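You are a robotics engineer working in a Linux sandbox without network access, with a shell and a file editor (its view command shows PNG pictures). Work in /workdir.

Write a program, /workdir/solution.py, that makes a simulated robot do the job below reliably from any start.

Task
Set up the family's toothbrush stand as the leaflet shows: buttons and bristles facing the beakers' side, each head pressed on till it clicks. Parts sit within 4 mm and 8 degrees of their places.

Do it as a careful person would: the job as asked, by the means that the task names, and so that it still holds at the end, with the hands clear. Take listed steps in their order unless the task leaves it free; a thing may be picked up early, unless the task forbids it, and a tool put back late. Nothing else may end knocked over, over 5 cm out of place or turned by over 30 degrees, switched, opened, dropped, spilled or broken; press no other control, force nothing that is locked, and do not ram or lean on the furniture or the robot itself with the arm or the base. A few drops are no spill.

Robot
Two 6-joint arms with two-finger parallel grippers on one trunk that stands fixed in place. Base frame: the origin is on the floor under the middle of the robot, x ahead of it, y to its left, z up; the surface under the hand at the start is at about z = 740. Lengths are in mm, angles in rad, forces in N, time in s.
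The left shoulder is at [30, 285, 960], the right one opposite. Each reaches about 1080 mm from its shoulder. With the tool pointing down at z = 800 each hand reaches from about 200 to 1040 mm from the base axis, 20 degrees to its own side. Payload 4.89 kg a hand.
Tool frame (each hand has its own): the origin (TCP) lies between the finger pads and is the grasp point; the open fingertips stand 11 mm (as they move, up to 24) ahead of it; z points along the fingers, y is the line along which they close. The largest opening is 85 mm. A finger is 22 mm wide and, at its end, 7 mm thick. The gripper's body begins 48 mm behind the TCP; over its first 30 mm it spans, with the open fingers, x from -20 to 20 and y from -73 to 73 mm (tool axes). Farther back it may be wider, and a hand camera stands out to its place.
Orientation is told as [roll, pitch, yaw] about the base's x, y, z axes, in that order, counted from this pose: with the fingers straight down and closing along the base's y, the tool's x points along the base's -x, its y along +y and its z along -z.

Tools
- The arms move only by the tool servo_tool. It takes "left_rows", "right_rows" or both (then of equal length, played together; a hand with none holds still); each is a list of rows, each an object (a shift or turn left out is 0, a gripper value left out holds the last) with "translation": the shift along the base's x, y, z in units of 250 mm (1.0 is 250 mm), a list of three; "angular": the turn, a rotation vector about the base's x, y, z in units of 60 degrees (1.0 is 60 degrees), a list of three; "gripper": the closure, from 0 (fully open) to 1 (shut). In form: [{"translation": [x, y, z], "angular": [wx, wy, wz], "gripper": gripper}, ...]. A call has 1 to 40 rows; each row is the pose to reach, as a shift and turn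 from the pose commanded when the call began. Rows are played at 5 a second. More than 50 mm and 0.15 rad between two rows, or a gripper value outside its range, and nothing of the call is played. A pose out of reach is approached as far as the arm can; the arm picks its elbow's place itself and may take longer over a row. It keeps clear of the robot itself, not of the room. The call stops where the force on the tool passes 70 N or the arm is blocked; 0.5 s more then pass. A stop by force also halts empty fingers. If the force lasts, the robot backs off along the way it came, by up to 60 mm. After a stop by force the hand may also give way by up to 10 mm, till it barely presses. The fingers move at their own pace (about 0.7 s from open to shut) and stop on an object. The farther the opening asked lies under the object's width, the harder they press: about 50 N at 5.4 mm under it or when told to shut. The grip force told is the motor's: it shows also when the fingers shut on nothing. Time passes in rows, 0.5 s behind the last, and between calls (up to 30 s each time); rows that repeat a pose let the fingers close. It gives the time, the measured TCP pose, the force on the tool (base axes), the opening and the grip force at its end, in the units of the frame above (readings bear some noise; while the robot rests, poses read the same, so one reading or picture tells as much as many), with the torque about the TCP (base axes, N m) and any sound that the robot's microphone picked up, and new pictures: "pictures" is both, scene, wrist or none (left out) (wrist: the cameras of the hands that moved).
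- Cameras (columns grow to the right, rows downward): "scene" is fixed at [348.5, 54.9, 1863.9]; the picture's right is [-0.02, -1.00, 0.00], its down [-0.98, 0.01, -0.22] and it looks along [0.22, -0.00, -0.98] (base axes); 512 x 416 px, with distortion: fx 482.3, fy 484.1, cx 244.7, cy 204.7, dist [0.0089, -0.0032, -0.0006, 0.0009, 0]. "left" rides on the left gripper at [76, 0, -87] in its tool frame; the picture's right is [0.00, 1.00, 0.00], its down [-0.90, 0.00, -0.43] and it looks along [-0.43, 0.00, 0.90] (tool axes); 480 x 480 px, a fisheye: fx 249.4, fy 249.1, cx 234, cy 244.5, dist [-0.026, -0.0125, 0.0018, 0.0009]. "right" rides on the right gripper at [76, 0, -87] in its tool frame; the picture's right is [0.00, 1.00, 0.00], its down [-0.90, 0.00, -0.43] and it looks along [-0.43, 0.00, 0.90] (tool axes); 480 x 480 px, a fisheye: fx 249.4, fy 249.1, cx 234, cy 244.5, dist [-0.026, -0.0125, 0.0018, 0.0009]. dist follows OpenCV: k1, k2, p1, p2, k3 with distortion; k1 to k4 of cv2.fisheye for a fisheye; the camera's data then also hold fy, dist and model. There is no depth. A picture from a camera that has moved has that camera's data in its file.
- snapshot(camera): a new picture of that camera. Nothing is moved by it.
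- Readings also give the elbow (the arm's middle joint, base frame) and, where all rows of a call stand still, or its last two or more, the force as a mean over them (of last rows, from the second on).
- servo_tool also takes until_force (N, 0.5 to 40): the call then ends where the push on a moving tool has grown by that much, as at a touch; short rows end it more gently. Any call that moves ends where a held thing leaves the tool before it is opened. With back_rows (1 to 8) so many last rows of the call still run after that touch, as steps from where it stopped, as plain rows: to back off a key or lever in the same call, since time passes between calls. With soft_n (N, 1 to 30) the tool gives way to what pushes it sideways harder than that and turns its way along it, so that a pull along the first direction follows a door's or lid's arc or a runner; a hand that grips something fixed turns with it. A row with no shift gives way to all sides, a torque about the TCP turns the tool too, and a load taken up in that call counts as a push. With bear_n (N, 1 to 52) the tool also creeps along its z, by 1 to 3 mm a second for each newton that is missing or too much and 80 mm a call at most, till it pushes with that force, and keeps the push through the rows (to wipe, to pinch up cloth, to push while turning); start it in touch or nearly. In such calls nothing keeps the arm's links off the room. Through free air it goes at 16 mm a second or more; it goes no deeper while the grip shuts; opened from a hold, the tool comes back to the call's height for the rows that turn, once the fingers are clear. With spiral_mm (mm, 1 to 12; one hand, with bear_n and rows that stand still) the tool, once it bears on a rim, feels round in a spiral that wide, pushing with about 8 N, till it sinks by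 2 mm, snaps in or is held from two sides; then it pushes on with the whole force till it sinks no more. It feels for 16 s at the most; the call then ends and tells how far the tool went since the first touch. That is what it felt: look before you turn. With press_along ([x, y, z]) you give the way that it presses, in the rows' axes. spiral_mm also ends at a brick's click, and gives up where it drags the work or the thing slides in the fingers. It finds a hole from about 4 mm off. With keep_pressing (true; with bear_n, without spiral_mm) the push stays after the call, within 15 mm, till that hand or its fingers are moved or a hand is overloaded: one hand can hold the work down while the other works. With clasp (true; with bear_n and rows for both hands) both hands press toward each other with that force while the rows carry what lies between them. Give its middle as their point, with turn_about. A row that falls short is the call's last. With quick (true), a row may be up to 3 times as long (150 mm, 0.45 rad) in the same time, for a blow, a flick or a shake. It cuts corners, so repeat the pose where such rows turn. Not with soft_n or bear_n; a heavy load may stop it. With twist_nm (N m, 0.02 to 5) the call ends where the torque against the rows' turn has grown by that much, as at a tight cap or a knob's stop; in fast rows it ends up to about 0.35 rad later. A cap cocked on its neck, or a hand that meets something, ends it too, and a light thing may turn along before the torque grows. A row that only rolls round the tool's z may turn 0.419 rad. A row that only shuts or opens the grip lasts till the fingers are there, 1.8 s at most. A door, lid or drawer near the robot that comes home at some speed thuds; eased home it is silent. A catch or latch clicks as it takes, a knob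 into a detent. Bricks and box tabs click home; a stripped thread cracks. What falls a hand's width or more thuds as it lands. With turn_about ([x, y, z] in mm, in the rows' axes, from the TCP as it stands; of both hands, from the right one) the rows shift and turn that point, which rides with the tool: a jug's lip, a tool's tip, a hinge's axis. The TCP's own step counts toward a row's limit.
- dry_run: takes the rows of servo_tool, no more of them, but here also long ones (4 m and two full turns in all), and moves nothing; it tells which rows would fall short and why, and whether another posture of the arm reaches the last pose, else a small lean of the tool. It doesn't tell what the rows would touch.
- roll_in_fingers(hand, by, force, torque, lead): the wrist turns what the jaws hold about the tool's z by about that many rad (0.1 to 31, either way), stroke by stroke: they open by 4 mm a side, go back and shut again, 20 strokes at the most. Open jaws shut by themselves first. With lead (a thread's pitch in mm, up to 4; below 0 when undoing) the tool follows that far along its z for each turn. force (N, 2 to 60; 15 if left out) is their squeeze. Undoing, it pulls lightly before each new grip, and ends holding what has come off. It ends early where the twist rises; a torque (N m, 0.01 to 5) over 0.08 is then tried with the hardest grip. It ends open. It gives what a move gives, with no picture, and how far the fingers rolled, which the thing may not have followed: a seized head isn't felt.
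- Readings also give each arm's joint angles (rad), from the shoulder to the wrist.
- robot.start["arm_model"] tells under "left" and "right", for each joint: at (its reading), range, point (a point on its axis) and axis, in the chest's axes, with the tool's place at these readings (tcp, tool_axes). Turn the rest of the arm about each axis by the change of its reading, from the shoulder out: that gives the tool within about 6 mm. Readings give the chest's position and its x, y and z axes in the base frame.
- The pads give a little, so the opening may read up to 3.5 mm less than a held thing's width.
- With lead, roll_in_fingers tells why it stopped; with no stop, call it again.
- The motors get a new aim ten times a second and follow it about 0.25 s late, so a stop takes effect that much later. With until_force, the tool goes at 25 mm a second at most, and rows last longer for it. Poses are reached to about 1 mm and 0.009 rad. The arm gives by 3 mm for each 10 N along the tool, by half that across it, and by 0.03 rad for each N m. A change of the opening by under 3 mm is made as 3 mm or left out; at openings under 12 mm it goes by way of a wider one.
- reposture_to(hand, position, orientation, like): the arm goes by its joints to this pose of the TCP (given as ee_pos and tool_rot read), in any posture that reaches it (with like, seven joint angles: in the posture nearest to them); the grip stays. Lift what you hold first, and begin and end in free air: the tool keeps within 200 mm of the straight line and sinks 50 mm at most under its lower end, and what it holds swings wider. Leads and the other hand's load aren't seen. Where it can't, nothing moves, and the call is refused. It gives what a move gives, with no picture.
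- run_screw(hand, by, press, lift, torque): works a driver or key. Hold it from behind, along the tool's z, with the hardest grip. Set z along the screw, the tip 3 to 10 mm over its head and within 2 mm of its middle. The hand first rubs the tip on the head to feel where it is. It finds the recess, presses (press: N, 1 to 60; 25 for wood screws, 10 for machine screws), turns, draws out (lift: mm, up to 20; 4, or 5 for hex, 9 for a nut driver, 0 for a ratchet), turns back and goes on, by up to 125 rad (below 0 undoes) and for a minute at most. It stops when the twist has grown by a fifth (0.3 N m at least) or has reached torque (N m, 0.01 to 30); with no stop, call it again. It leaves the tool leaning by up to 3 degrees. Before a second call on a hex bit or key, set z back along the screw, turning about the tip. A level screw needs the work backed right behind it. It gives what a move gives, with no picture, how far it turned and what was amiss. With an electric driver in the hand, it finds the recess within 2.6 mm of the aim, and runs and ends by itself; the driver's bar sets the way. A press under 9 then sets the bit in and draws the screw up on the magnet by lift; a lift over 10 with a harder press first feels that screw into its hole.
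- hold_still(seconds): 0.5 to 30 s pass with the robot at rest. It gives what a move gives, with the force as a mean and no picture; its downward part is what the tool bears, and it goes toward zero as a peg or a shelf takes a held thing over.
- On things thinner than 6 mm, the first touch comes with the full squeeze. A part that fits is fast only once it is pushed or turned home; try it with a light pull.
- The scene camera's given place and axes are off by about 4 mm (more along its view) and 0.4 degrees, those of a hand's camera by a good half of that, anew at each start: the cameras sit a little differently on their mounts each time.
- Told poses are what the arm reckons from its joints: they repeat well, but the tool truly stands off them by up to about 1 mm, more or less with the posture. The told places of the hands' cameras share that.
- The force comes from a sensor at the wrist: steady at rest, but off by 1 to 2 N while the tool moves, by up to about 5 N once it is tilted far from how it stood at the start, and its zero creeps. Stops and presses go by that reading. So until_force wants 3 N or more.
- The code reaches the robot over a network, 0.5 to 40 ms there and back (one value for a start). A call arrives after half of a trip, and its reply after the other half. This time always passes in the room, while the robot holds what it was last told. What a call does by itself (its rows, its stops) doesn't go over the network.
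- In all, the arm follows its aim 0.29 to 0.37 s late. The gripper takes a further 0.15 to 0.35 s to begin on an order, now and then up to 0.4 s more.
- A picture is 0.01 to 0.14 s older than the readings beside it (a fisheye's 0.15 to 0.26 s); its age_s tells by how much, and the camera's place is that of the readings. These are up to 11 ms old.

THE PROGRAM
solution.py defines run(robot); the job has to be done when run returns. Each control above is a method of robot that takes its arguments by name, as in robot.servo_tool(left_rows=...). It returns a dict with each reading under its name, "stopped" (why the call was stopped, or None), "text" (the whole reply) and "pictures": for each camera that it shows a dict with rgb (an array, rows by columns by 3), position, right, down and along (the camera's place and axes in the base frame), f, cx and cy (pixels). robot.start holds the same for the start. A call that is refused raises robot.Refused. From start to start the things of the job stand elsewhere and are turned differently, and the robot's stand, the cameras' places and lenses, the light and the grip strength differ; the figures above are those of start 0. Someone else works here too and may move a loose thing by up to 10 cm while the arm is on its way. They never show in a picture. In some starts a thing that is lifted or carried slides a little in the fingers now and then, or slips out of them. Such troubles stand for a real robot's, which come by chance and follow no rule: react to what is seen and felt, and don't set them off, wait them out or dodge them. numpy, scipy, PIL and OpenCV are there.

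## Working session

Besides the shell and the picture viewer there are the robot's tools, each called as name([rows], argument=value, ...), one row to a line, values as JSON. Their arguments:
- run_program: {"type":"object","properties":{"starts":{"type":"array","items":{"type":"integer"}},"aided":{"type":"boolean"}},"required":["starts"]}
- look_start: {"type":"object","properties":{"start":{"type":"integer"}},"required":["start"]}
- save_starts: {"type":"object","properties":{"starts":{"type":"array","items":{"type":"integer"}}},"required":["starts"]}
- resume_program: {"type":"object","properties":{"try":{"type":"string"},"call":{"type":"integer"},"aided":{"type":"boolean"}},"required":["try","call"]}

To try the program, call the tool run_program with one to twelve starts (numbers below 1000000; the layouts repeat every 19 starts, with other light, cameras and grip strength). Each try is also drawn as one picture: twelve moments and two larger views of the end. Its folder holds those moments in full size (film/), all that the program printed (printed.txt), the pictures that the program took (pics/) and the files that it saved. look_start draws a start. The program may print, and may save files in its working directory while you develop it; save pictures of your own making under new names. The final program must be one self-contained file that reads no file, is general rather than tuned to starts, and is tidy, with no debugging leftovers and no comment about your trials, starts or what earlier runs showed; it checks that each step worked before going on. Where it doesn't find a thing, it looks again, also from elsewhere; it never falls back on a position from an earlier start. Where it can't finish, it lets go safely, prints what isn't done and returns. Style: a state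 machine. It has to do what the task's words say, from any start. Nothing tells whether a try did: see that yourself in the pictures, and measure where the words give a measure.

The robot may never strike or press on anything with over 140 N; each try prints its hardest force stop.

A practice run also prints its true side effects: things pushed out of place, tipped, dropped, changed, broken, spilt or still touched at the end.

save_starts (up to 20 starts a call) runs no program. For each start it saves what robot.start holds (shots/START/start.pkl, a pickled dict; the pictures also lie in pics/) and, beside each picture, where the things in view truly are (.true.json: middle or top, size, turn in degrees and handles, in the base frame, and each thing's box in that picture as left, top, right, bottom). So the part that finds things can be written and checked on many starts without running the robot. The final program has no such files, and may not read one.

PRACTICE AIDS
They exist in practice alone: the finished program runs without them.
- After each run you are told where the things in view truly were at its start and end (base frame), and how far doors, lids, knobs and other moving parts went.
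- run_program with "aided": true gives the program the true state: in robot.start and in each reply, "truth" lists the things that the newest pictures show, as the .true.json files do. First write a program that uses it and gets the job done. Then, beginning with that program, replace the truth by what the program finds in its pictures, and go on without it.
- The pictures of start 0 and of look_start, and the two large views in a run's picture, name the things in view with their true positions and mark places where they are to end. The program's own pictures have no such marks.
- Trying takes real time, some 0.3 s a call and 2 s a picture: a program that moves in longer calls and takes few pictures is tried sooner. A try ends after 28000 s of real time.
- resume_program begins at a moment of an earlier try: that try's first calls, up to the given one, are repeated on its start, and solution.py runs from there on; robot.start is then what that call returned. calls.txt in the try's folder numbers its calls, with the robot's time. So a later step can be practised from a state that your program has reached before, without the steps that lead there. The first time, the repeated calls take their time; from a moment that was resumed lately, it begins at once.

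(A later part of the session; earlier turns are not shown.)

```bash
cd /workdir && cat src/machine.py
```

```text
# ---------------------------------------------------------------- the state machine

class State(Enum):
    SURVEY = auto()         # look the whole table over and find every thing
    CHOOSE = auto()         # take the next open step, with a hand and a grip for it
    EXAMINE = auto()        # look from all sides at a part that may have fallen over
    APPROACH = auto()       # bring the open hand over the part and see that all is still in place
    GRASP = auto()
    GAUGE = auto()          # measure over the bare table how the part sits in the fingers
    CARRY = auto()
    ALIGN = auto()          # look at the part and its place together, and bring the one over the other
    INSERT = auto()
    SETTLE = auto()
    RELEASE = auto()
    CLICK = auto()
    VERIFY = auto()
    RECOVER = auto()        # get the hand clear after any trouble
    FINISH = auto()
    DONE = auto()


SURVEY_SPOTS = {1: [(520, 440), (740, 440), (740, 150), (520, 130)],
                -1: [(520, -50), (740, -110), (740, -300), (520, -300)]}
SURVEY_VARIANTS = [(0, 0, 0), (0, -50, 70), (-30, 50, -70), (-60, 0, 150)]      # shift in x and y, turn in degrees
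CALIBRATION_TURNS = {1: (-90, 70), -1: (-60, 100)}
SIGHT = 42.0                # from this high over its place a held part doesn't hide it
CLICK_FORCE = 58.0
MAX_TRIES, MAX_TROUBLES, MAX_GAUGINGS = 8, 40, 6
# the sideways offsets at which a part is offered to its place; it is measured afresh between the lists
FEELING = [[(0, 0), *outline(1.3, 1.3, count=6)]] * 2 + [[(0, 0), *outline(2.5, 2.5, count=10)]]
SWINGS = [0.0] + [side * angle for angle in (0.1, 0.2, 0.35, 0.5, 0.7) for side in (1, -1)]     # between the pads
# the stages of tipping the hood in: how far a corner is inside its place, how high it is, and if the hood leans on it
TIPPING = [(3, 10, 1), (3, 4, 1), (-1.3, 4, 1), (-1.3, 4, 0), (0, 3, 0)]


def is_astray(thing, off):
    """Whether a part that is this far off its seat has to be set again."""
    turned = abs(yaw_of(off)) if thing.shape.symmetry else 0
    leans = tilt_of(off) > (2.4 if thing.shape is HOOD else 7) * DEG
    return norm(apply(off, thing.shape.middle) - thing.shape.middle) > 5 or turned > 7 * DEG or leans


class Job:
    """One method for each state; each returns the state that follows."""

    def __init__(self, robot):
        self.hands = {hand.side: hand for hand in (Hand(robot, "left"), Hand(robot, "right"))}
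        self.scene = Scene()
        self.hand = self.step = self.plan = None
        self.tries = collections.Counter()
        self.searches = 0           # surveys since the last step was done
        self.troubles = 0
        self.misses = 0             # times that the held part missed its place
        self.mishaps = 0            # troubles with the held part
        self.gauged = 0             # times that it was measured since it was taken up
        self.inspected = False

    # ------------------------------------------------------------ moving about

    def way(self, hand, goal, lowest=TRAVEL_HEIGHT):
        blocks = self.scene.obstacles(hand.side, self.hands[-hand.side].aim, hand.load)
        return route(hand.side, hand.aim, goal, hand.balls, blocks, lowest)

    def travel(self, hand, goal, lowest=TRAVEL_HEIGHT, **options):
        path = self.way(hand, goal, lowest)
        if path is None:
            raise Trouble(f"the {hand.name} hand finds no free way")
        hand.follow(*path, **options)

    def park(self, hand):
        if norm((hand.aim - PARK[hand.side])[:3, 3]) > 10:
            self.travel(hand, PARK[hand.side], MAX_HEIGHT)

    def look_from(self, hand, tools):
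        """Views from those of the poses that the hand can get to, with the other hand out of the way."""
        self.park(self.hands[-hand.side])
        views = []
        for tool in tools:
            path = self.way(hand, within_reach(hand.side, tool[None])[0])
            if path:
                hand.follow(*path, look=True, gap=None if hand.load else FULL_GAP)
                views.append(hand.view().without(hand.load, hand.held))
        return views

    # ------------------------------------------------------------ the states

    def survey(self):
        scene = self.scene
        dx, dy, yaw = SURVEY_VARIANTS[self.searches % len(SURVEY_VARIANTS)]
        self.searches += 1
        hands = sorted(self.hands.values(), key=lambda hand: -hand.aim[0, 3])
        hands = [hand for hand in hands if hand.load is None or hand.calibrated]
        views = [hand.view() for hand in hands if hand.picture and not scene.room]
        for hand in hands:
            views += self.look_from(hand, [tool_down(x + dx, y + dy, MAX_HEIGHT, yaw * DEG) for x, y in SURVEY_SPOTS[hand.side]])
        scene.find_stand(views)
        if not scene.stand.found:
            return State.SURVEY if self.searches <= len(SURVEY_VARIANTS) else State.RECOVER
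        for hand in hands[::-1]:
            if not hand.calibrated:
                self.calibrate(hand, [view for view in views if view.hand is hand])
        load = self.hand and self.hand.load
        scene.update(views, load)
        log("found", [(t.name, t.pose[:3, 3].round(1).tolist(), round(yaw_of(t.pose) / DEG)) for t in scene.known])  # dbg
        return State.CARRY if load else State.CHOOSE

    def calibrate(self, hand, views):
        stand = self.scene.stand
        x, y = stand.pose[:2, 3]
        views += self.look_from(hand, [tool_down(min(x, 740), y, 1030, yaw * DEG) for yaw in CALIBRATION_TURNS[hand.side]])
        result = calibrate(hand, stand, views, self.scene.blocks(stand))
        log("calibrated", hand.name, round(result.share, 2), result.pose[:2, 3], (inverse(CAMERA_MOUNT) @ hand.mount)[:3, 3])  # dbg
        if not result.good:
            hand.mount = CAMERA_MOUNT
            raise Trouble(f"the {hand.name} camera doesn't show the stand clearly")
        hand.calibrated = True
        stand.put(result.pose)

    def choose(self):
        scene = self.scene
        for step in scene.open_steps:
            if step.base is None or self.tries[step] >= MAX_TRIES:
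                continue
            if any(thing.doubtful for thing in scene.candidates(step)):
                self.step = step
                return State.EXAMINE
            self.step, self.plan = scene.choose(step)
            if self.plan:
                self.tries[step] += 1
                self.hand, self.inspected = self.hands[self.plan.side], False
                log("==", self.step.name, self.hand.name, self.plan.grip.turns[0], round(self.plan.cost, 1), round(tilt_of(self.plan.grasp @ DOWN) / DEG))  # dbg
                return State.APPROACH
            if self.searches <= len(SURVEY_VARIANTS):
                return State.SURVEY
            self.tries[step] = MAX_TRIES
        if self.inspected:
            return State.FINISH
        self.inspected = True
        return State.SURVEY

    def examine(self):
        thing = next(thing for thing in self.scene.candidates(self.step) if thing.doubtful)
        thing.doubtful = False
        x, y, _ = apply(thing.pose, thing.shape.middle)
        top = apply(thing.pose, thing.shape.corners)[:, 2].max()
        hand = self.hands[1 if y > 0 else -1]
        self.park(self.hands[-hand.side])
        views = []
        for yaw in np.sort(wrap(heading_of(thing.pose) + EIGHTHS[::2])):
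            for height in (45, 80, 130, 190):
                tool = tool_down(x, y, top + height, yaw) @ pose(x=25 + 0.3 * height)
                path = self.way(hand, within_reach(hand.side, tool[None])[0], 0)
                if path and path[1][-1] > 20:
                    hand.follow(*path, look=True, gap=FULL_GAP)
                    views.append(hand.view())
                    break
        if views:
            self.scene.identify(thing, views)
        return State.CHOOSE if thing.found else State.SURVEY

    def approach(self):
        hand, plan, thing = self.hand, self.plan, self.plan.thing
        self.park(self.hands[-hand.side])
        pick = thing.pose @ plan.grasp
        path = self.way(hand, shifted(pick, UP * free_lift(thing, thing.pose, pick)))
        if path is None:
            raise Trouble(f"there is no free way to the {thing.name}")
        across, down = split_at_descent(path)
        hand.follow(*across)
        hand.set_gap(plan.grip.release if thing.base is self.scene.stand else plan.grip.opening, look=True)
        self.check_round(thing, hand.view())
        hand.follow(*down, look=True)
        view = hand.view()
        self.check_round(thing, view)
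        if not self.scene.refine(thing, view):
            thing.doubtful = thing.base is None
            raise Trouble(f"the {thing.name} can't be made out")
        hand.trim(view)
        return State.GRASP

    def check_round(self, target, view):
        moved = self.scene.moved(view, target)
        if moved:
            raise Trouble(f"the {moved.name} is not where it was")

    def grasp(self):
        hand, plan, thing, grip = self.hand, self.plan, self.plan.thing, self.plan.grip
        pick = thing.pose @ plan.grasp
        hand.move(shifted(pick, UP * (hand.aim - pick)[2, 3]), 6)
        if hand.touch(pick, 6, 5) and (hand.aim - pick)[2, 3] > 2:
            raise Trouble(f"the fingers meet something on their way down to the {thing.name}")
        for tighter in (0, 1.3, 2.6):
            hand.set_gap(grip.width - grip.squeeze - tighter, look=True)
            log("grip", round(hand.gap, 1), hand.squeeze, hand.force)  # dbg
            if hand.squeeze > 9:
                break
            hand.set_gap(grip.release)
        if not hand.is_holding or hand.gap > grip.width + 2:
            thing.doubtful = thing.base is None
            raise Trouble(f"the fingers don't hold the {thing.name} as they should")
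        view = hand.view()
        hand.load, hand.held = thing, between_pads(thing, inverse(view.tool) @ thing.pose, plan)
        self.locate_load(view, (2, 0.5, 0.02, 0.002, 0.002, 0.02))
        unsure = tilt_of(thing.pose) > 10 * DEG or block_distance(self.scene.stand.blocks(), thing.pose[None, :3, 3])[0] < 2
        lift = self.scene.lift_off(thing)
        self.scene.forget(thing)
        self.misses = self.mishaps = self.gauged = 0
        hand.heard = ""
        hand.move(shifted(hand.aim, UP * lift), 6)
        return State.GAUGE if unsure else State.CARRY

    def locate_load(self, view, spread, starts=()):
        """Measures how the thing sits in the fingers.

        The spread is its leeway along the pads, across them and upward; a start is a rise and a swing to try from.
        """
        hand = self.hand
        T = view.tool @ hand.held
        across = hand.held[1, :3]
        frame = T @ pose(z=self.plan.grip.height, yaw=np.arctan2(-across[0], across[1]))
        starts = [nudge(frame, np.array([0, 0, 0, 0, swing, 0])) @ shifted(T, UP * rise) for rise, swing in starts]
        result = refit(hand.load, T, view, self.scene.blocks(hand.load), spread, frame, -1, starts)
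        keep(view, hand.load, T, result.pose, self.scene)  # dbg
        hand.held = inverse(view.tool) @ result.pose

    def slide(self, view):
        self.check_load()
        return slide_of(self.hand.load, view.tool @ self.hand.held, view, self.scene.blocks(self.hand.load))

    def hold_over_table(self, hand, tools, height, **options):
        """Takes the load over a bare spot, with the hand turned as in the first of these poses that it can keep."""
        for tool in tools:
            corners = apply(tool @ hand.held, hand.load.shape.corners)
            foot = np.r_[corners[:, :2].mean(0), corners[:, 2].min()]
            for spot in self.scene.free_spots(hand.load, 12, hand.aim[:2, 3]):
                goal = shifted(tool, spot + UP * height - foot)
                path = Posture(hand.side, goal[None]).reachable[0] and self.way(hand, goal, 0)
                if path and path[1][-1] > 12:
                    hand.follow(*path, **options)
                    return True
        return False

    def gauge(self):
        """Over the white stand a held part's outline can't be trusted, so it is measured against the table's grey."""
        hand = self.hand
        self.gauged += 1
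        if self.gauged > MAX_GAUGINGS:
            self.mishaps += 2
            raise Trouble(f"the {hand.load.name} doesn't keep still in the fingers")
        if self.hold_over_table(hand, [self.over_seat(0), hand.aim], 45, look=True):
            view = hand.view()
            rise, _ = self.slide(view)
            self.locate_load(view, (0.5, 0.1, 3, 0.001, 0.04, 0.003), list(itertools.product((0, rise), SWINGS))[1:])
        return State.CARRY

    def check_load(self):
        if not self.hand.is_holding:
            raise Trouble(f"the {self.hand.load.name} has slipped out of the fingers")

    @property
    def seated(self):
        """Where the part is to end."""
        return self.step.goal @ pose(yaw=self.plan.spin)

    def over_seat(self, height, aside=0.0):
        """The tool's pose that has the part at this height over its seat."""
        return shifted(self.seated @ pose(z=height) @ inverse(self.hand.held), np.zeros(3) + aside)

    @property
    def height(self):
        return (self.hand.pose - self.over_seat(0))[2, 3]

    def carry(self):
        hand, step = self.hand, self.step
        self.park(self.hands[-hand.side])
        self.check_load()
        goal = within_reach(hand.side, self.over_seat(max(step.hover + 4, step.entry + SIGHT))[None])[0]
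        path = self.way(hand, goal, 0)
        if path is None:
            raise Trouble(f"there is no free way for the {hand.load.name}")
        hand.follow(*path, look=True)
        return State.ALIGN

    def align(self):
        hand, step = self.hand, self.step
        for look in range(3):
            view = hand.view()
            keep(view, hand.load, view.tool @ hand.held, view.tool @ hand.held, self.scene)  # dbg
            if self.slide(view)[1] > (0.3 if self.gauged else 0.12):
                hand.rise(step.hover + 4 - self.height)
                return State.GAUGE
            if step.base and not self.scene.refine(step.base, view.without(hand.load, hand.held), 0.12 if look else 0):
                raise Trouble(f"the {step.base.name} is not where it was")
            hand.trim(view)
            miss = inverse(self.seated) @ view.tool @ hand.held
            log("  miss", brief(miss))  # dbg
            if look == 2 or look and norm(miss[:2, 3]) < 1.2 and tilt_of(miss) < 1.2 * DEG:
                break
            hand.move(self.over_seat(max(step.entry + 5, miss[2, 3] - 5)), 5)
            if hand.touch(self.over_seat(step.entry + 5), 5, 5, look=True):
                return self.after_miss()
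        return State.INSERT

    def insert(self):
        hand, step = self.hand, self.step
        for offset in FEELING[self.misses]:
            aside = self.seated[:3, :2] @ offset
            hand.move(self.over_seat(step.entry + 3, aside), 4)
            hand.tare()
            tipped = step.shape is HOOD and step.base is not None
            if tipped and not self.tip_in():
                break
            met = (not tipped and hand.touch(self.over_seat(step.entry - 5, aside), 4, 1.5)
                   or hand.touch(self.over_seat(-5 if step.base else -15, aside), 4, 2.5))
            self.check_load()
            log("  insert", np.round(offset, 1), met, round(self.height, 1), "of", step.entry, hand.force)  # dbg
            if met and (step.base is None or self.height < step.entry - 3.5):
                return State.SETTLE
            if not met or tipped or self.height > step.entry + 3:
                break
            hand.move(self.over_seat(step.entry + 3, aside), 4)
        return self.after_miss()

    def tip_in(self):
        """Dips a corner of the hood into the recess, lays it against the walls and levels the hood there."""
        hand = self.hand
        ways = []
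        for x, y in ((1, 1), (-1, 1), (1, -1), (-1, -1)):
            corner = HOOD.corners.max(0) * [x, y, 0]
            ways.append([self.step.goal @ pose(*corner + [-x * inside, -y * inside, height])
                         @ turn(-y * leans * 6 * DEG, x * leans * 3.5 * DEG) @ pose(*-corner)
                         @ pose(yaw=self.plan.spin) @ inverse(hand.held) for inside, height, leans in TIPPING])
        leaning = np.array(ways)[:, 2]
        room = clearance(hand.side, leaning, hand_balls(round(hand.gap)), self.scene.obstacles(hand.side, PARK[-hand.side]))
        cost = ramp(room, 10, 0) + ramp(Posture(hand.side, leaning).stretch, 798, 815) + [0, 0, 0.3, 0.3]
        for stage, tool in enumerate(ways[cost.argmin()]):
            stopped = hand.touch(tool, 6, 2)
            log("  tip", cost.argmin(), stage, stopped, hand.force, brief(inverse(tool) @ hand.pose))  # dbg
            if stopped and stage < 2:
                return False
        return True

    def after_miss(self):
        self.misses += 1
        self.hand.rise(self.step.hover + 4 - self.height)
        if self.misses == len(FEELING):
            self.mishaps += 2
            raise Trouble(f"the {self.hand.load.name} doesn't go into its place")
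        return State.GAUGE

    def push(self, limit, is_home):
        """Pushes down in small steps, giving way to the side, till the part is home or the force is reached."""
        hand = self.hand
        for _ in range(25):
            if is_home() or hand.force[2] > limit:
                break
            down = np.clip(0.4 * (limit - hand.force[2]) + 1, 2, 4)
            hand.move(shifted(hand.aim, [*np.clip(0.1 * hand.force[:2], -0.6, 0.6), -down]), 2.5)
            log("  push", hand.pose[:3, 3], hand.force, hand.heard)  # dbg
        for _ in range(4):
            if hand.force[2] > 4:
                hand.move(shifted(hand.aim, UP * 0.5 * hand.force[2]), 5)

    def settle(self):
        """Sees the part all the way down; a head goes as far as its catch."""
        if self.step.clicks:
            self.push(15, lambda: self.height < 9)
        elif self.step.base:
            self.push(7, lambda: self.height < 2.5)
            if self.height > 3:
                return self.after_miss()
        return State.RELEASE

    def release(self):
        hand, thing = self.hand, self.hand.load
        thing.put(hand.pose @ hand.held, self.step.base)
        self.step.stray, hand.load = thing, None
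        hand.set_gap(self.plan.grip.release)
        hand.rise(free_lift(thing, thing.pose, hand.aim), look=True)
        if self.step.base is None:
            thing.put(shifted(self.seated, UP * (TABLE - apply(self.seated, thing.shape.corners)[:, 2].min())))
            thing.doubtful = True
            return State.CHOOSE
        return State.CLICK if self.step.clicks else State.VERIFY

    def click(self):
        """Presses the head home with the shut fingertips."""
        hand, head = self.hand, self.plan.thing
        for _ in range(3):
            if "snap" in hand.heard:
                return State.VERIFY
            self.scene.refine(head, hand.view(), 0.1)
            lean = hand.aim[2, 0]
            tip = [-10.5 * np.sign(lean) * (abs(lean) > 0.07), 0, fingertip(0)]
            onto = shifted(hand.aim, apply(head.pose, UP * HEAD_LENGTH) - apply(hand.aim, tip))
            hand.move(shifted(onto, UP * 8), 6, gap=0)
            hand.set_gap(0)
            hand.tare()
            if hand.touch(shifted(onto, -UP * 12), 4, 2.5):
                log("  click from", (hand.pose - onto)[:3, 3])  # dbg
                self.push(CLICK_FORCE, lambda: "snap" in hand.heard or (hand.pose - onto)[2, 3] < -self.step.entry)
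            hand.move(shifted(onto, UP * 12), 6)
            hand.set_gap(self.plan.grip.release, look=True)
        if "snap" not in hand.heard:
            self.tries[self.step] = MAX_TRIES
            raise Trouble(f"the {self.step.name} doesn't click")
        return State.VERIFY

    def verify(self):
        step, thing = self.step, self.plan.thing
        view, blocks = self.hand.view(), self.scene.blocks(thing)
        frame = self.seated @ pose(*thing.shape.middle)
        result = refit(thing, self.seated, view, blocks, (1, 1, 1, 0.03, 0.03, 0.05), frame, 0.05)
        keep(view, thing, self.seated, result.pose, self.scene)  # dbg
        off = inverse(self.seated) @ result.pose
        log("  verify", brief(off), support(thing, [result.pose], [view], blocks), self.hand.heard)  # dbg
        thing.put(result.pose, step.base)
        if result.share < 0.3 and self.scene.is_gone(thing, [view]):
            self.scene.forget(thing)
            raise Trouble(f"the {thing.name} has not stayed in its place")
        turned = self.seated @ pose(yaw=np.pi)
        backwards = thing.shape is HANDLE and np.diff(front_votes(thing, [self.seated, turned], [view], blocks))[0] > 0.03
        if backwards:
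            thing.put(turned, step.base)
        if backwards or not step.clicks and result.share > 0.7 and is_astray(thing, off):
            print(f"The {thing.name} doesn't sit right.")
            return State.CHOOSE
        thing.put(self.seated, step.base)
        step.thing, step.stray = thing, None
        self.searches = 0
        return State.CHOOSE

    def recover(self):
        self.troubles += 1
        if self.troubles > MAX_TROUBLES:
            return State.FINISH
        hand = self.hand
        if hand and self.plan:
            self.scene.failed[self.plan.key] += 1
            if not hand.is_holding:
                hand.load = None
            elif hand.load is None:
                hand.set_gap(hand.gap + 8)
            hand.rise(60)
            if hand.load:
                self.mishaps += 1
                self.misses = 0
                if self.mishaps > 2:
                    self.put_down(hand)
        return State.SURVEY

    def put_down(self, hand):
        """Sets what the hand holds on a free spot of the table, or else where the hand is, and lets go."""
        thing = hand.load
        self.hold_over_table(hand, [self.over_seat(0), hand.aim], 30)
        foot = apply(hand.aim @ hand.held, thing.shape.corners)[:, 2].min()
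        hand.touch(shifted(hand.aim, UP * (TABLE - 15 - foot)), 4, 3)
        hand.load = None
        hand.set_gap(hand.gap + 10)
        hand.rise(free_lift(thing, hand.pose @ hand.held, hand.aim) + 10)

    def finish(self):
        undone = [step.name for step in self.scene.open_steps]
        print("Not done: " + ", ".join(undone) if undone else "The toothbrush stand is set up.")
        for hand in sorted(self.hands.values(), key=lambda hand: hand is not self.hand):
            if hand.load and hand.is_holding:
                self.put_down(hand)
            self.park(hand)
        return State.DONE


def run(robot):
    job = Job(robot)
    state = State.SURVEY
    while state is not State.DONE:
        try:
            state = getattr(job, state.name.lower())()
        except (Trouble, robot.Refused) as trouble:
            print(f"{state.name.capitalize()}: {trouble}")
            state = State.DONE if state is State.FINISH else State.RECOVER
```

```bash
cd /workdir && cat src/job.py
```

```text
# ---------------------------------------------------------------- the leaflet's steps

@dataclass(eq=False)
class Step:
    name: str
    shape: Shape
    colour: str
    onto: object            # the stand, the step whose part carries this one, or None for the table
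    seat: np.ndarray        # the part's pose on that
    entry: float            # how high over its seat the part first meets it
    clicks: bool = False
    over: float = 0.0       # how high over its seat it passes what it is to cover
    thing: Thing = None     # the part, once the step is done
    stray: Thing = None     # a part that was brought here and doesn't sit right

    @property
    def base(self):
        return self.onto.thing if isinstance(self.onto, Step) else self.onto

    @property
    def goal(self):
        return self.seat if self.base is None else self.base.pose @ self.seat

    @property
    def hover(self):
        return max(self.entry, self.over) + 6


def set_down(thing, T):
    """The step of putting a part on the table. The fingers that right a ring stand out under it, so it drops the last bit."""
    drop = 10.0 if thing.shape is RING and not thing.upright else 0.0
    return Step(f"setting the {thing.name} down", thing.shape, thing.colour, None, shifted(T, UP * drop), 0.0)


def leaflet_steps(stand):
    handles = [Step(f"{colour} handle", HANDLE, colour, stand, pose(x, y, HOLE_FLOOR), STAND_TOP - HOLE_FLOOR)
               for colour, (x, y) in SOCKETS.items()]
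    rings = [Step(f"{h.colour} ring", RING, h.colour, h, pose(z=HANDLE_SHOULDER), HANDLE_LENGTH - HANDLE_SHOULDER)
             for h in handles]
    home = HANDLE_SHOULDER + RING_HEIGHT
    heads = [Step(f"head on the {h.name}", HEAD, None, h, pose(z=home), HANDLE_LENGTH - home, True) for h in handles]
    covers = [Step(f"cover on the {h.onto.name}", COVER, None, h, pose(0, -5.3, HEAD_LENGTH + 2 - COVER_HEIGHT),
                   COVER_HEIGHT - 2) for h in heads]
    spares = [Step(f"spare head {k}", HEAD, None, stand, pose(x, y, PEG_FOOT), PEG_TOP - PEG_FOOT, True)
              for k, (x, y) in enumerate(PEGS, 1)]
    hood = Step("hood", HOOD, None, stand, pose(*RECESS, RECESS_FLOOR), STAND_TOP - RECESS_FLOOR,
                over=PEG_FOOT + HEAD_LENGTH - RECESS_FLOOR)
    beakers = [Step(f"{colour} beaker", BEAKER, colour, stand, pose(x, y, HOLE_FLOOR), STAND_TOP - HOLE_FLOOR)
               for colour, (x, y) in BEAKER_HOLES.items()]
    tube = Step("tube", TUBE, None, stand, pose(*TUBE_HOLE, HOLE_FLOOR), STAND_TOP - HOLE_FLOOR)
    return handles + rings + heads + covers + spares + [hood] + beakers + [tube]


# ---------------------------------------------------------------- what stands where

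TRAVEL_HEIGHT = 1010.0
EIGHTHS = np.arange(0, 360, 45) * DEG
PARK = {1: tool_down(330, 450, MAX_HEIGHT), -1: tool_down(330, -340, MAX_HEIGHT)}


def free_lift(thing, T, tool):
    """How far the open hand has to rise till its fingertips are over the thing."""
    top = max(apply(frame, [0, 0, z * size[2]])[2] for frame, size in thing.blocks(T) for z in (-1, 1))
    return max(top, apply(T, thing.shape.corners)[:, 2].max()) + 10 - apply(tool, [[-11, 0, 24], [11, 0, 24]])[:, 2].min()


class Scene:
    """The things of the job as the cameras last showed them, and the ways of moving them."""

    def __init__(self):
        self.room = None
        self.failed = collections.Counter()
        self.stand, self.rack = Thing("stand", STAND), Thing("rack", RACK)
        self.steps = leaflet_steps(self.stand)
        order = (HEAD, HANDLE, BEAKER, TUBE, HOOD, COVER, RING)
        names = dict(zip(order, ("head", "handle", "beaker", "tube", "hood", "cover", "ring")))
        self.parts = [Thing(f"{step.colour or ''} {names[step.shape]}".strip(), step.shape, step.colour)
                      for step in sorted(self.steps, key=lambda step: order.index(step.shape))]

    @property
    def known(self):
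        return [thing for thing in [self.stand, self.rack] + self.parts if thing.found]

    @property
    def open_steps(self):
        return [step for step in self.steps if step.thing is None]

    def blocks(self, *left_out):
        fixed = self.room.blocks if self.room else []
        return fixed + [b for thing in self.known if thing not in left_out for b in thing.blocks()]

    def obstacles(self, side, other_tool, *left_out):
        return self.blocks(*left_out) + (self.room.walls if self.room else []) + arm_blocks(-side, other_tool)

    def is_gone(self, thing, views):
        """Whether the views show the thing's place well, and no such thing there."""
        blocks = self.blocks(thing)
        (score,), (amount,) = support(thing, [thing.pose], views, blocks)
        return amount > 0.6 and score < 0.12 and fit(thing, thing.pose, views, blocks, reach=3).share < 0.4

    def forget(self, thing):
        thing.put(None)
        for step in self.steps:
            if thing in (step.thing, step.stray):
                step.thing = step.stray = None
        for part in self.parts:
            if part.base is thing:
                self.forget(part)

    def find_stand(self, views):
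        self.room = self.room or Room(views)
        self._find_base(self.stand, views)

    def _find_base(self, thing, views):
        earlier = thing.pose if thing.found else None
        kept = thing.found and fit(thing, earlier, views, self.blocks(thing), reach=4)
        thing.put(None)
        afresh = self._search(thing, views, [np.eye(4)])
        if kept and kept.share > 0.4 and not (afresh and afresh.closeness > kept.closeness + 0.05):
            thing.put(kept.pose)
        elif afresh:
            turned = kept and thing is self.rack and afresh.pose[:3, 0] @ earlier[:3, 0] < 0
            thing.put(afresh.pose @ pose(yaw=np.pi if turned else 0))

    def level_at(self, points):
        """The height of what a loose thing would lie on at each point: the table, the rack or the stand."""
        low = np.asarray(points) * [1, 1, 0] + UP * (TABLE + 1)
        on = [top * (block_distance(base.blocks(), low) < 0) for base, top in ((self.stand, STAND_TOP), (self.rack, RACK_TOP))
              if base.found]
        return TABLE + np.max(on + [np.zeros(len(low))], 0)

    def _search(self, thing, views, rests, level=TABLE):
        blocks = self.blocks(thing)

        def allowed(spots):
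            free = block_distance(blocks + thing.mistaken, spots) > 2
            return free & self.room.on_table(spots) & (self.level_at(spots) == level)

        return search(thing, views, blocks, allowed, [pose(z=level - TABLE) @ rest for rest in rests])

    def _search_rack(self, head, views):
        blocks = self.blocks(self.rack)
        for x in RACK_PEGS:
            T = self.rack.pose @ pose(x, 0, RACK_TOP)
            if block_distance(blocks, apply(T, [[0, 0, 15]]))[0] > 0:
                result = fit(head, face_forward(head, T, views, blocks), views, blocks, (1.5, 1.5, 1e-3, 1e-5, 1e-5, 0.1), 3)
                taken = block_distance(blocks, apply(result.pose, [[0, 0, 15]]))[0] < 0
                if support(head, [result.pose], views, blocks)[0][0] > 0.22 and not taken:
                    return head.put(result.pose, self.rack)

    def update(self, views, carried=None):
        """Checks each thing against the views, and looks for those that are not where they were."""
        first = not self.room.leaflet.found
        self._find_base(self.stand, views)
        if first and self.stand.found:
            self.room.find_leaflet(views, self.stand.blocks())
        self._find_base(self.rack, views)
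        if not self.stand.found:
            return
        for part in self.parts:
            if part.found and self.is_gone(part, views):
                log("gone", part.name)  # dbg
                self.forget(part)
            elif part.found and part.base is None:
                result = fit(part, part.pose, views, self.blocks(part), reach=4)
                part.put(result.pose if result.share > 0.35 else None)
        missing = [part for part in self.parts if not part.found and part is not carried]
        for part in missing:
            if part.shape is HEAD and self.rack.found:
                self._search_rack(part, views)
            for level in (TABLE,) if first else (TABLE, TABLE + RACK_TOP, TABLE + STAND_TOP):
                result = None if part.found else self._search(part, views, [np.eye(4)] + part.shape.rests * (not first), level)
                if result:
                    part.put(result.pose)
                    part.doubtful = not first
            if not first:  # dbg
                log("sought", part.name, part.found and part.pose[:3].round(2).tolist())  # dbg
        if first:
            self.room.find_clutter(views, self.blocks())

    def identify(self, thing, views):
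        """Tells from close views how a loose part lies, or that it isn't there."""
        spot = apply(thing.pose, [thing.shape.middle])
        result = lie_of(thing, thing.pose, views, self.blocks(thing), self.level_at(spot)[0])
        log("  identified", thing.name, apply(result.pose, thing.shape.middle), round(tilt_of(result.pose) / DEG), round(heading_of(result.pose) / DEG), round(result.share, 2), len(views))  # dbg
        thing.mistaken = [] if result.share > 0.42 else thing.blocks()
        thing.put(None if thing.mistaken else result.pose)

    def moved(self, view, target):
        """A thing near the target that the view doesn't show in its place, or None."""
        near = [thing for thing in self.known if thing.base is None and norm((thing.pose - target.pose)[:2, 3]) < 250]
        return next((thing for thing in near if self.is_gone(thing, [view])), None)

    def refine(self, thing, view, gain=0.0):
        """Measures a thing, and what it stands in, afresh from a close view. Tells whether it was made out."""
        based = thing.base is not None and self.refine(thing.base, view, gain)
        start = frame = thing.pose
        if thing is self.stand:
            start = frame = pose(*start[:2, 3], TABLE, yaw_of(start))
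            spread, gain = (3, 3, 1, 1e-4, 1e-4, 0.02), -1
        elif thing.base is None:
            spread, frame = (3, 3, 1e-3, 1e-5, 1e-5, 0.15), pose(*apply(start, thing.shape.middle))
        elif thing.base is self.rack:
            spread = (0.7, 0.7, 1e-3, 1e-5, 1e-5, 0.15)
        elif thing.base is self.stand:
            return based    # its hole tells its place better than its outline, which mirrors the white stand
        else:
            spread = (0.6, 0.6, 1e-3, 1e-5, 1e-5, 0.02)
        result = refit(thing, start, view, self.blocks(thing), spread, frame, gain)
        keep(view, thing, start, result.pose, self)  # dbg
        if result.good:
            thing.put(result.pose, thing.base)
        return based or result.share > 0.35 and result.count >= 12

    def candidates(self, step):
        if step.stray:
            return [step.stray]
        used = [s.thing or s.stray for s in self.steps]
        return [p for p in self.parts if p.found and p.shape is step.shape and p.colour == step.colour and p not in used]

    def standing(self, step):
        return [thing for thing in self.candidates(step) if thing.upright]

    def _costs(self, side, thing, T, base, opened, lift, like=None):
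        """The grips' costs for the thing at T on that base."""
        touching = [t for t in self.known if t is not thing and base is not None
                    and (t is base or t is base.base or t.base is base) and t.shape in (HANDLE, RING, HEAD)
                    and base.shape not in (STAND, RACK)]
        grip = GRIPS[thing.shape][0]
        lift = max(lift, free_lift(thing, T, T @ grip.grasp(0, 0)) if T[2, 2] > 0.9 else 40)
        return grip_costs(side, thing, T, lift, opened and base is not self.stand,
                          self.obstacles(side, PARK[-side], thing, *touching), [b for t in touching for b in t.blocks()], like)

    def _has_routes(self, step, plan):
        """Whether there is a free way to the part, from there to its goal, and away again."""
        side, thing, grip = plan.side, plan.thing, plan.grip
        seated = step.goal @ pose(yaw=plan.spin)
        pick, place = thing.pose @ plan.grasp, seated @ plan.grasp
        others = self.obstacles(side, PARK[-side], thing)
        loaded = np.vstack([hand_balls(round(grip.width)), load_balls(thing, inverse(plan.grasp))])
        for T, tool, gap in ((thing.pose, pick, grip.opening), (seated, place, grip.release)):
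            clear = shifted(tool, UP * free_lift(thing, T, tool))
            if not route(side, PARK[side], clear, hand_balls(round(gap)), others + thing.blocks(T), TRAVEL_HEIGHT):
                return False
        return bool(route(side, shifted(pick, UP * self.lift_off(thing)), shifted(place, UP * step.hover), loaded, others))

    def lift_off(self, thing):
        """How far a thing has to rise to be free of what it stands in."""
        if thing.base in (None, self.rack):
            return 30.0
        return max(step.hover for step in self.steps if step.shape is thing.shape) + 4

    def _rank(self, plan):
        return plan.cost + 2 * self.failed[plan.key]

    def _first_workable(self, step, plans):
        return next((plan for plan in sorted(plans, key=self._rank)[:30] if self._has_routes(step, plan)), None)

    def plan(self, step):
        """The best way of doing the step with one grip, or None."""
        plans = []
        for side in (1, -1):
            places = None
            for thing in self.standing(step):
                places = places or self._costs(side, thing, step.goal, step.base, False, step.hover)
                picks = self._costs(side, thing, thing.pose, thing.base, True, self.lift_off(thing))
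                plans += pair_up(side, thing, picks, places, yaw_of(step.goal) - yaw_of(thing.pose))
        return self._first_workable(step, plans)

    def free_spots(self, thing, count, near=(620, 0)):
        """Spots on the table with room round them; unless told otherwise, within easy reach of both hands."""
        spots = CELLS[::5, ::5].reshape(-1, 3)
        spots = spots[self.room.on_table(spots, 70)]
        room = block_distance(self.blocks(thing), spots + UP * 10)
        merit = np.minimum(room, 90) - 0.15 * norm(spots[:, :2] - near)
        chosen = []
        for spot in spots[np.argsort(-np.where(room > 45, merit, -np.inf))[:np.sum(room > 45)]]:
            if len(chosen) < count and all(norm(spot - other) > 100 for other in chosen):
                chosen.append(spot)
        return chosen

    def _moves(self, thing, rests, yaws, count):
        """Ways of putting a loose thing elsewhere on the table: (that step, its plans)."""
        picks = {side: self._costs(side, thing, thing.pose, thing.base, True, self.lift_off(thing)) for side in (1, -1)}
        for spot, yaw, rest in itertools.product(self.free_spots(thing, count), yaws, rests):
            stop = set_down(thing, pose(*spot, yaw) @ rest)
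            plans = [plan for side, pick in picks.items()
                     for plan in pair_up(side, thing, pick, self._costs(side, thing, stop.goal, None, True, 30, pick), 0.0)]
            if plans:
                yield stop, plans

    def _cheapest(self, options):
        """Of (added cost, step, plans), the first that can be done: (whole cost, step, plan)."""
        ranked = [(extra + min(self._rank(plan) for plan in plans), stop, plans) for extra, stop, plans in options]
        for cost, stop, plans in sorted(ranked, key=lambda option: option[0])[:8]:
            plan = np.isfinite(cost) and self._first_workable(stop, plans)
            if plan:
                return cost, stop, plan
        return np.inf, None, None

    def relay(self, step):
        """A move that first sets the part down where it is handier: (cost of both moves, that step, its plan)."""
        options = []
        for thing in self.standing(step)[:2]:
            places = {side: self._costs(side, thing, step.goal, step.base, False, step.hover) for side in (1, -1)}
            for stop, plans in self._moves(thing, [np.eye(4)], EIGHTHS if thing.shape.symmetry else [0], 2):
                onward = [plan.cost for side, place in places.items() for plan in
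                          pair_up(side, thing, self._costs(side, thing, stop.goal, None, True, 30, place), place, 0.0)]
                options.append((min(onward, default=np.inf), stop, plans))
        return self._cheapest(options)

    def righting(self, thing):
        """A move that stands a fallen part up, or else lays it where that can be done: (step, plan)."""
        cost, *move = self._cheapest([(0, *move) for move in self._moves(thing, [np.eye(4)], EIGHTHS, 5)])
        if cost < 12:
            return move
        options = []
        slanting = np.abs(np.abs(TILTS) - 45 * DEG) < 16 * DEG
        for stop, plans in self._moves(thing, [rest for rest in thing.shape.rests if rest[2, 2] > -0.5], EIGHTHS[2:7], 3):
            onward = [table[:, slanting].min() for side in (1, -1) for table in self._costs(side, thing, stop.goal, None, True, 30)]
            options.append((min(onward) + 8, stop, plans))
        return min((cost, *move), self._cheapest(options), key=lambda option: option[0])[1:]

    def choose(self, step):
        """The next move towards doing the step: (step, plan), directly or by way of the table."""
        plan = self.plan(step)
        if plan is None or plan.cost > 8:
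            cost, stop, first = self.relay(step)
            if cost + 2 < (plan.cost if plan else np.inf):
                return stop, first
        for thing in self.candidates(step):
            if plan is None and not thing.upright:
                stop, first = self.righting(thing)
                if first:
                    return stop, first
        return step, plan
```

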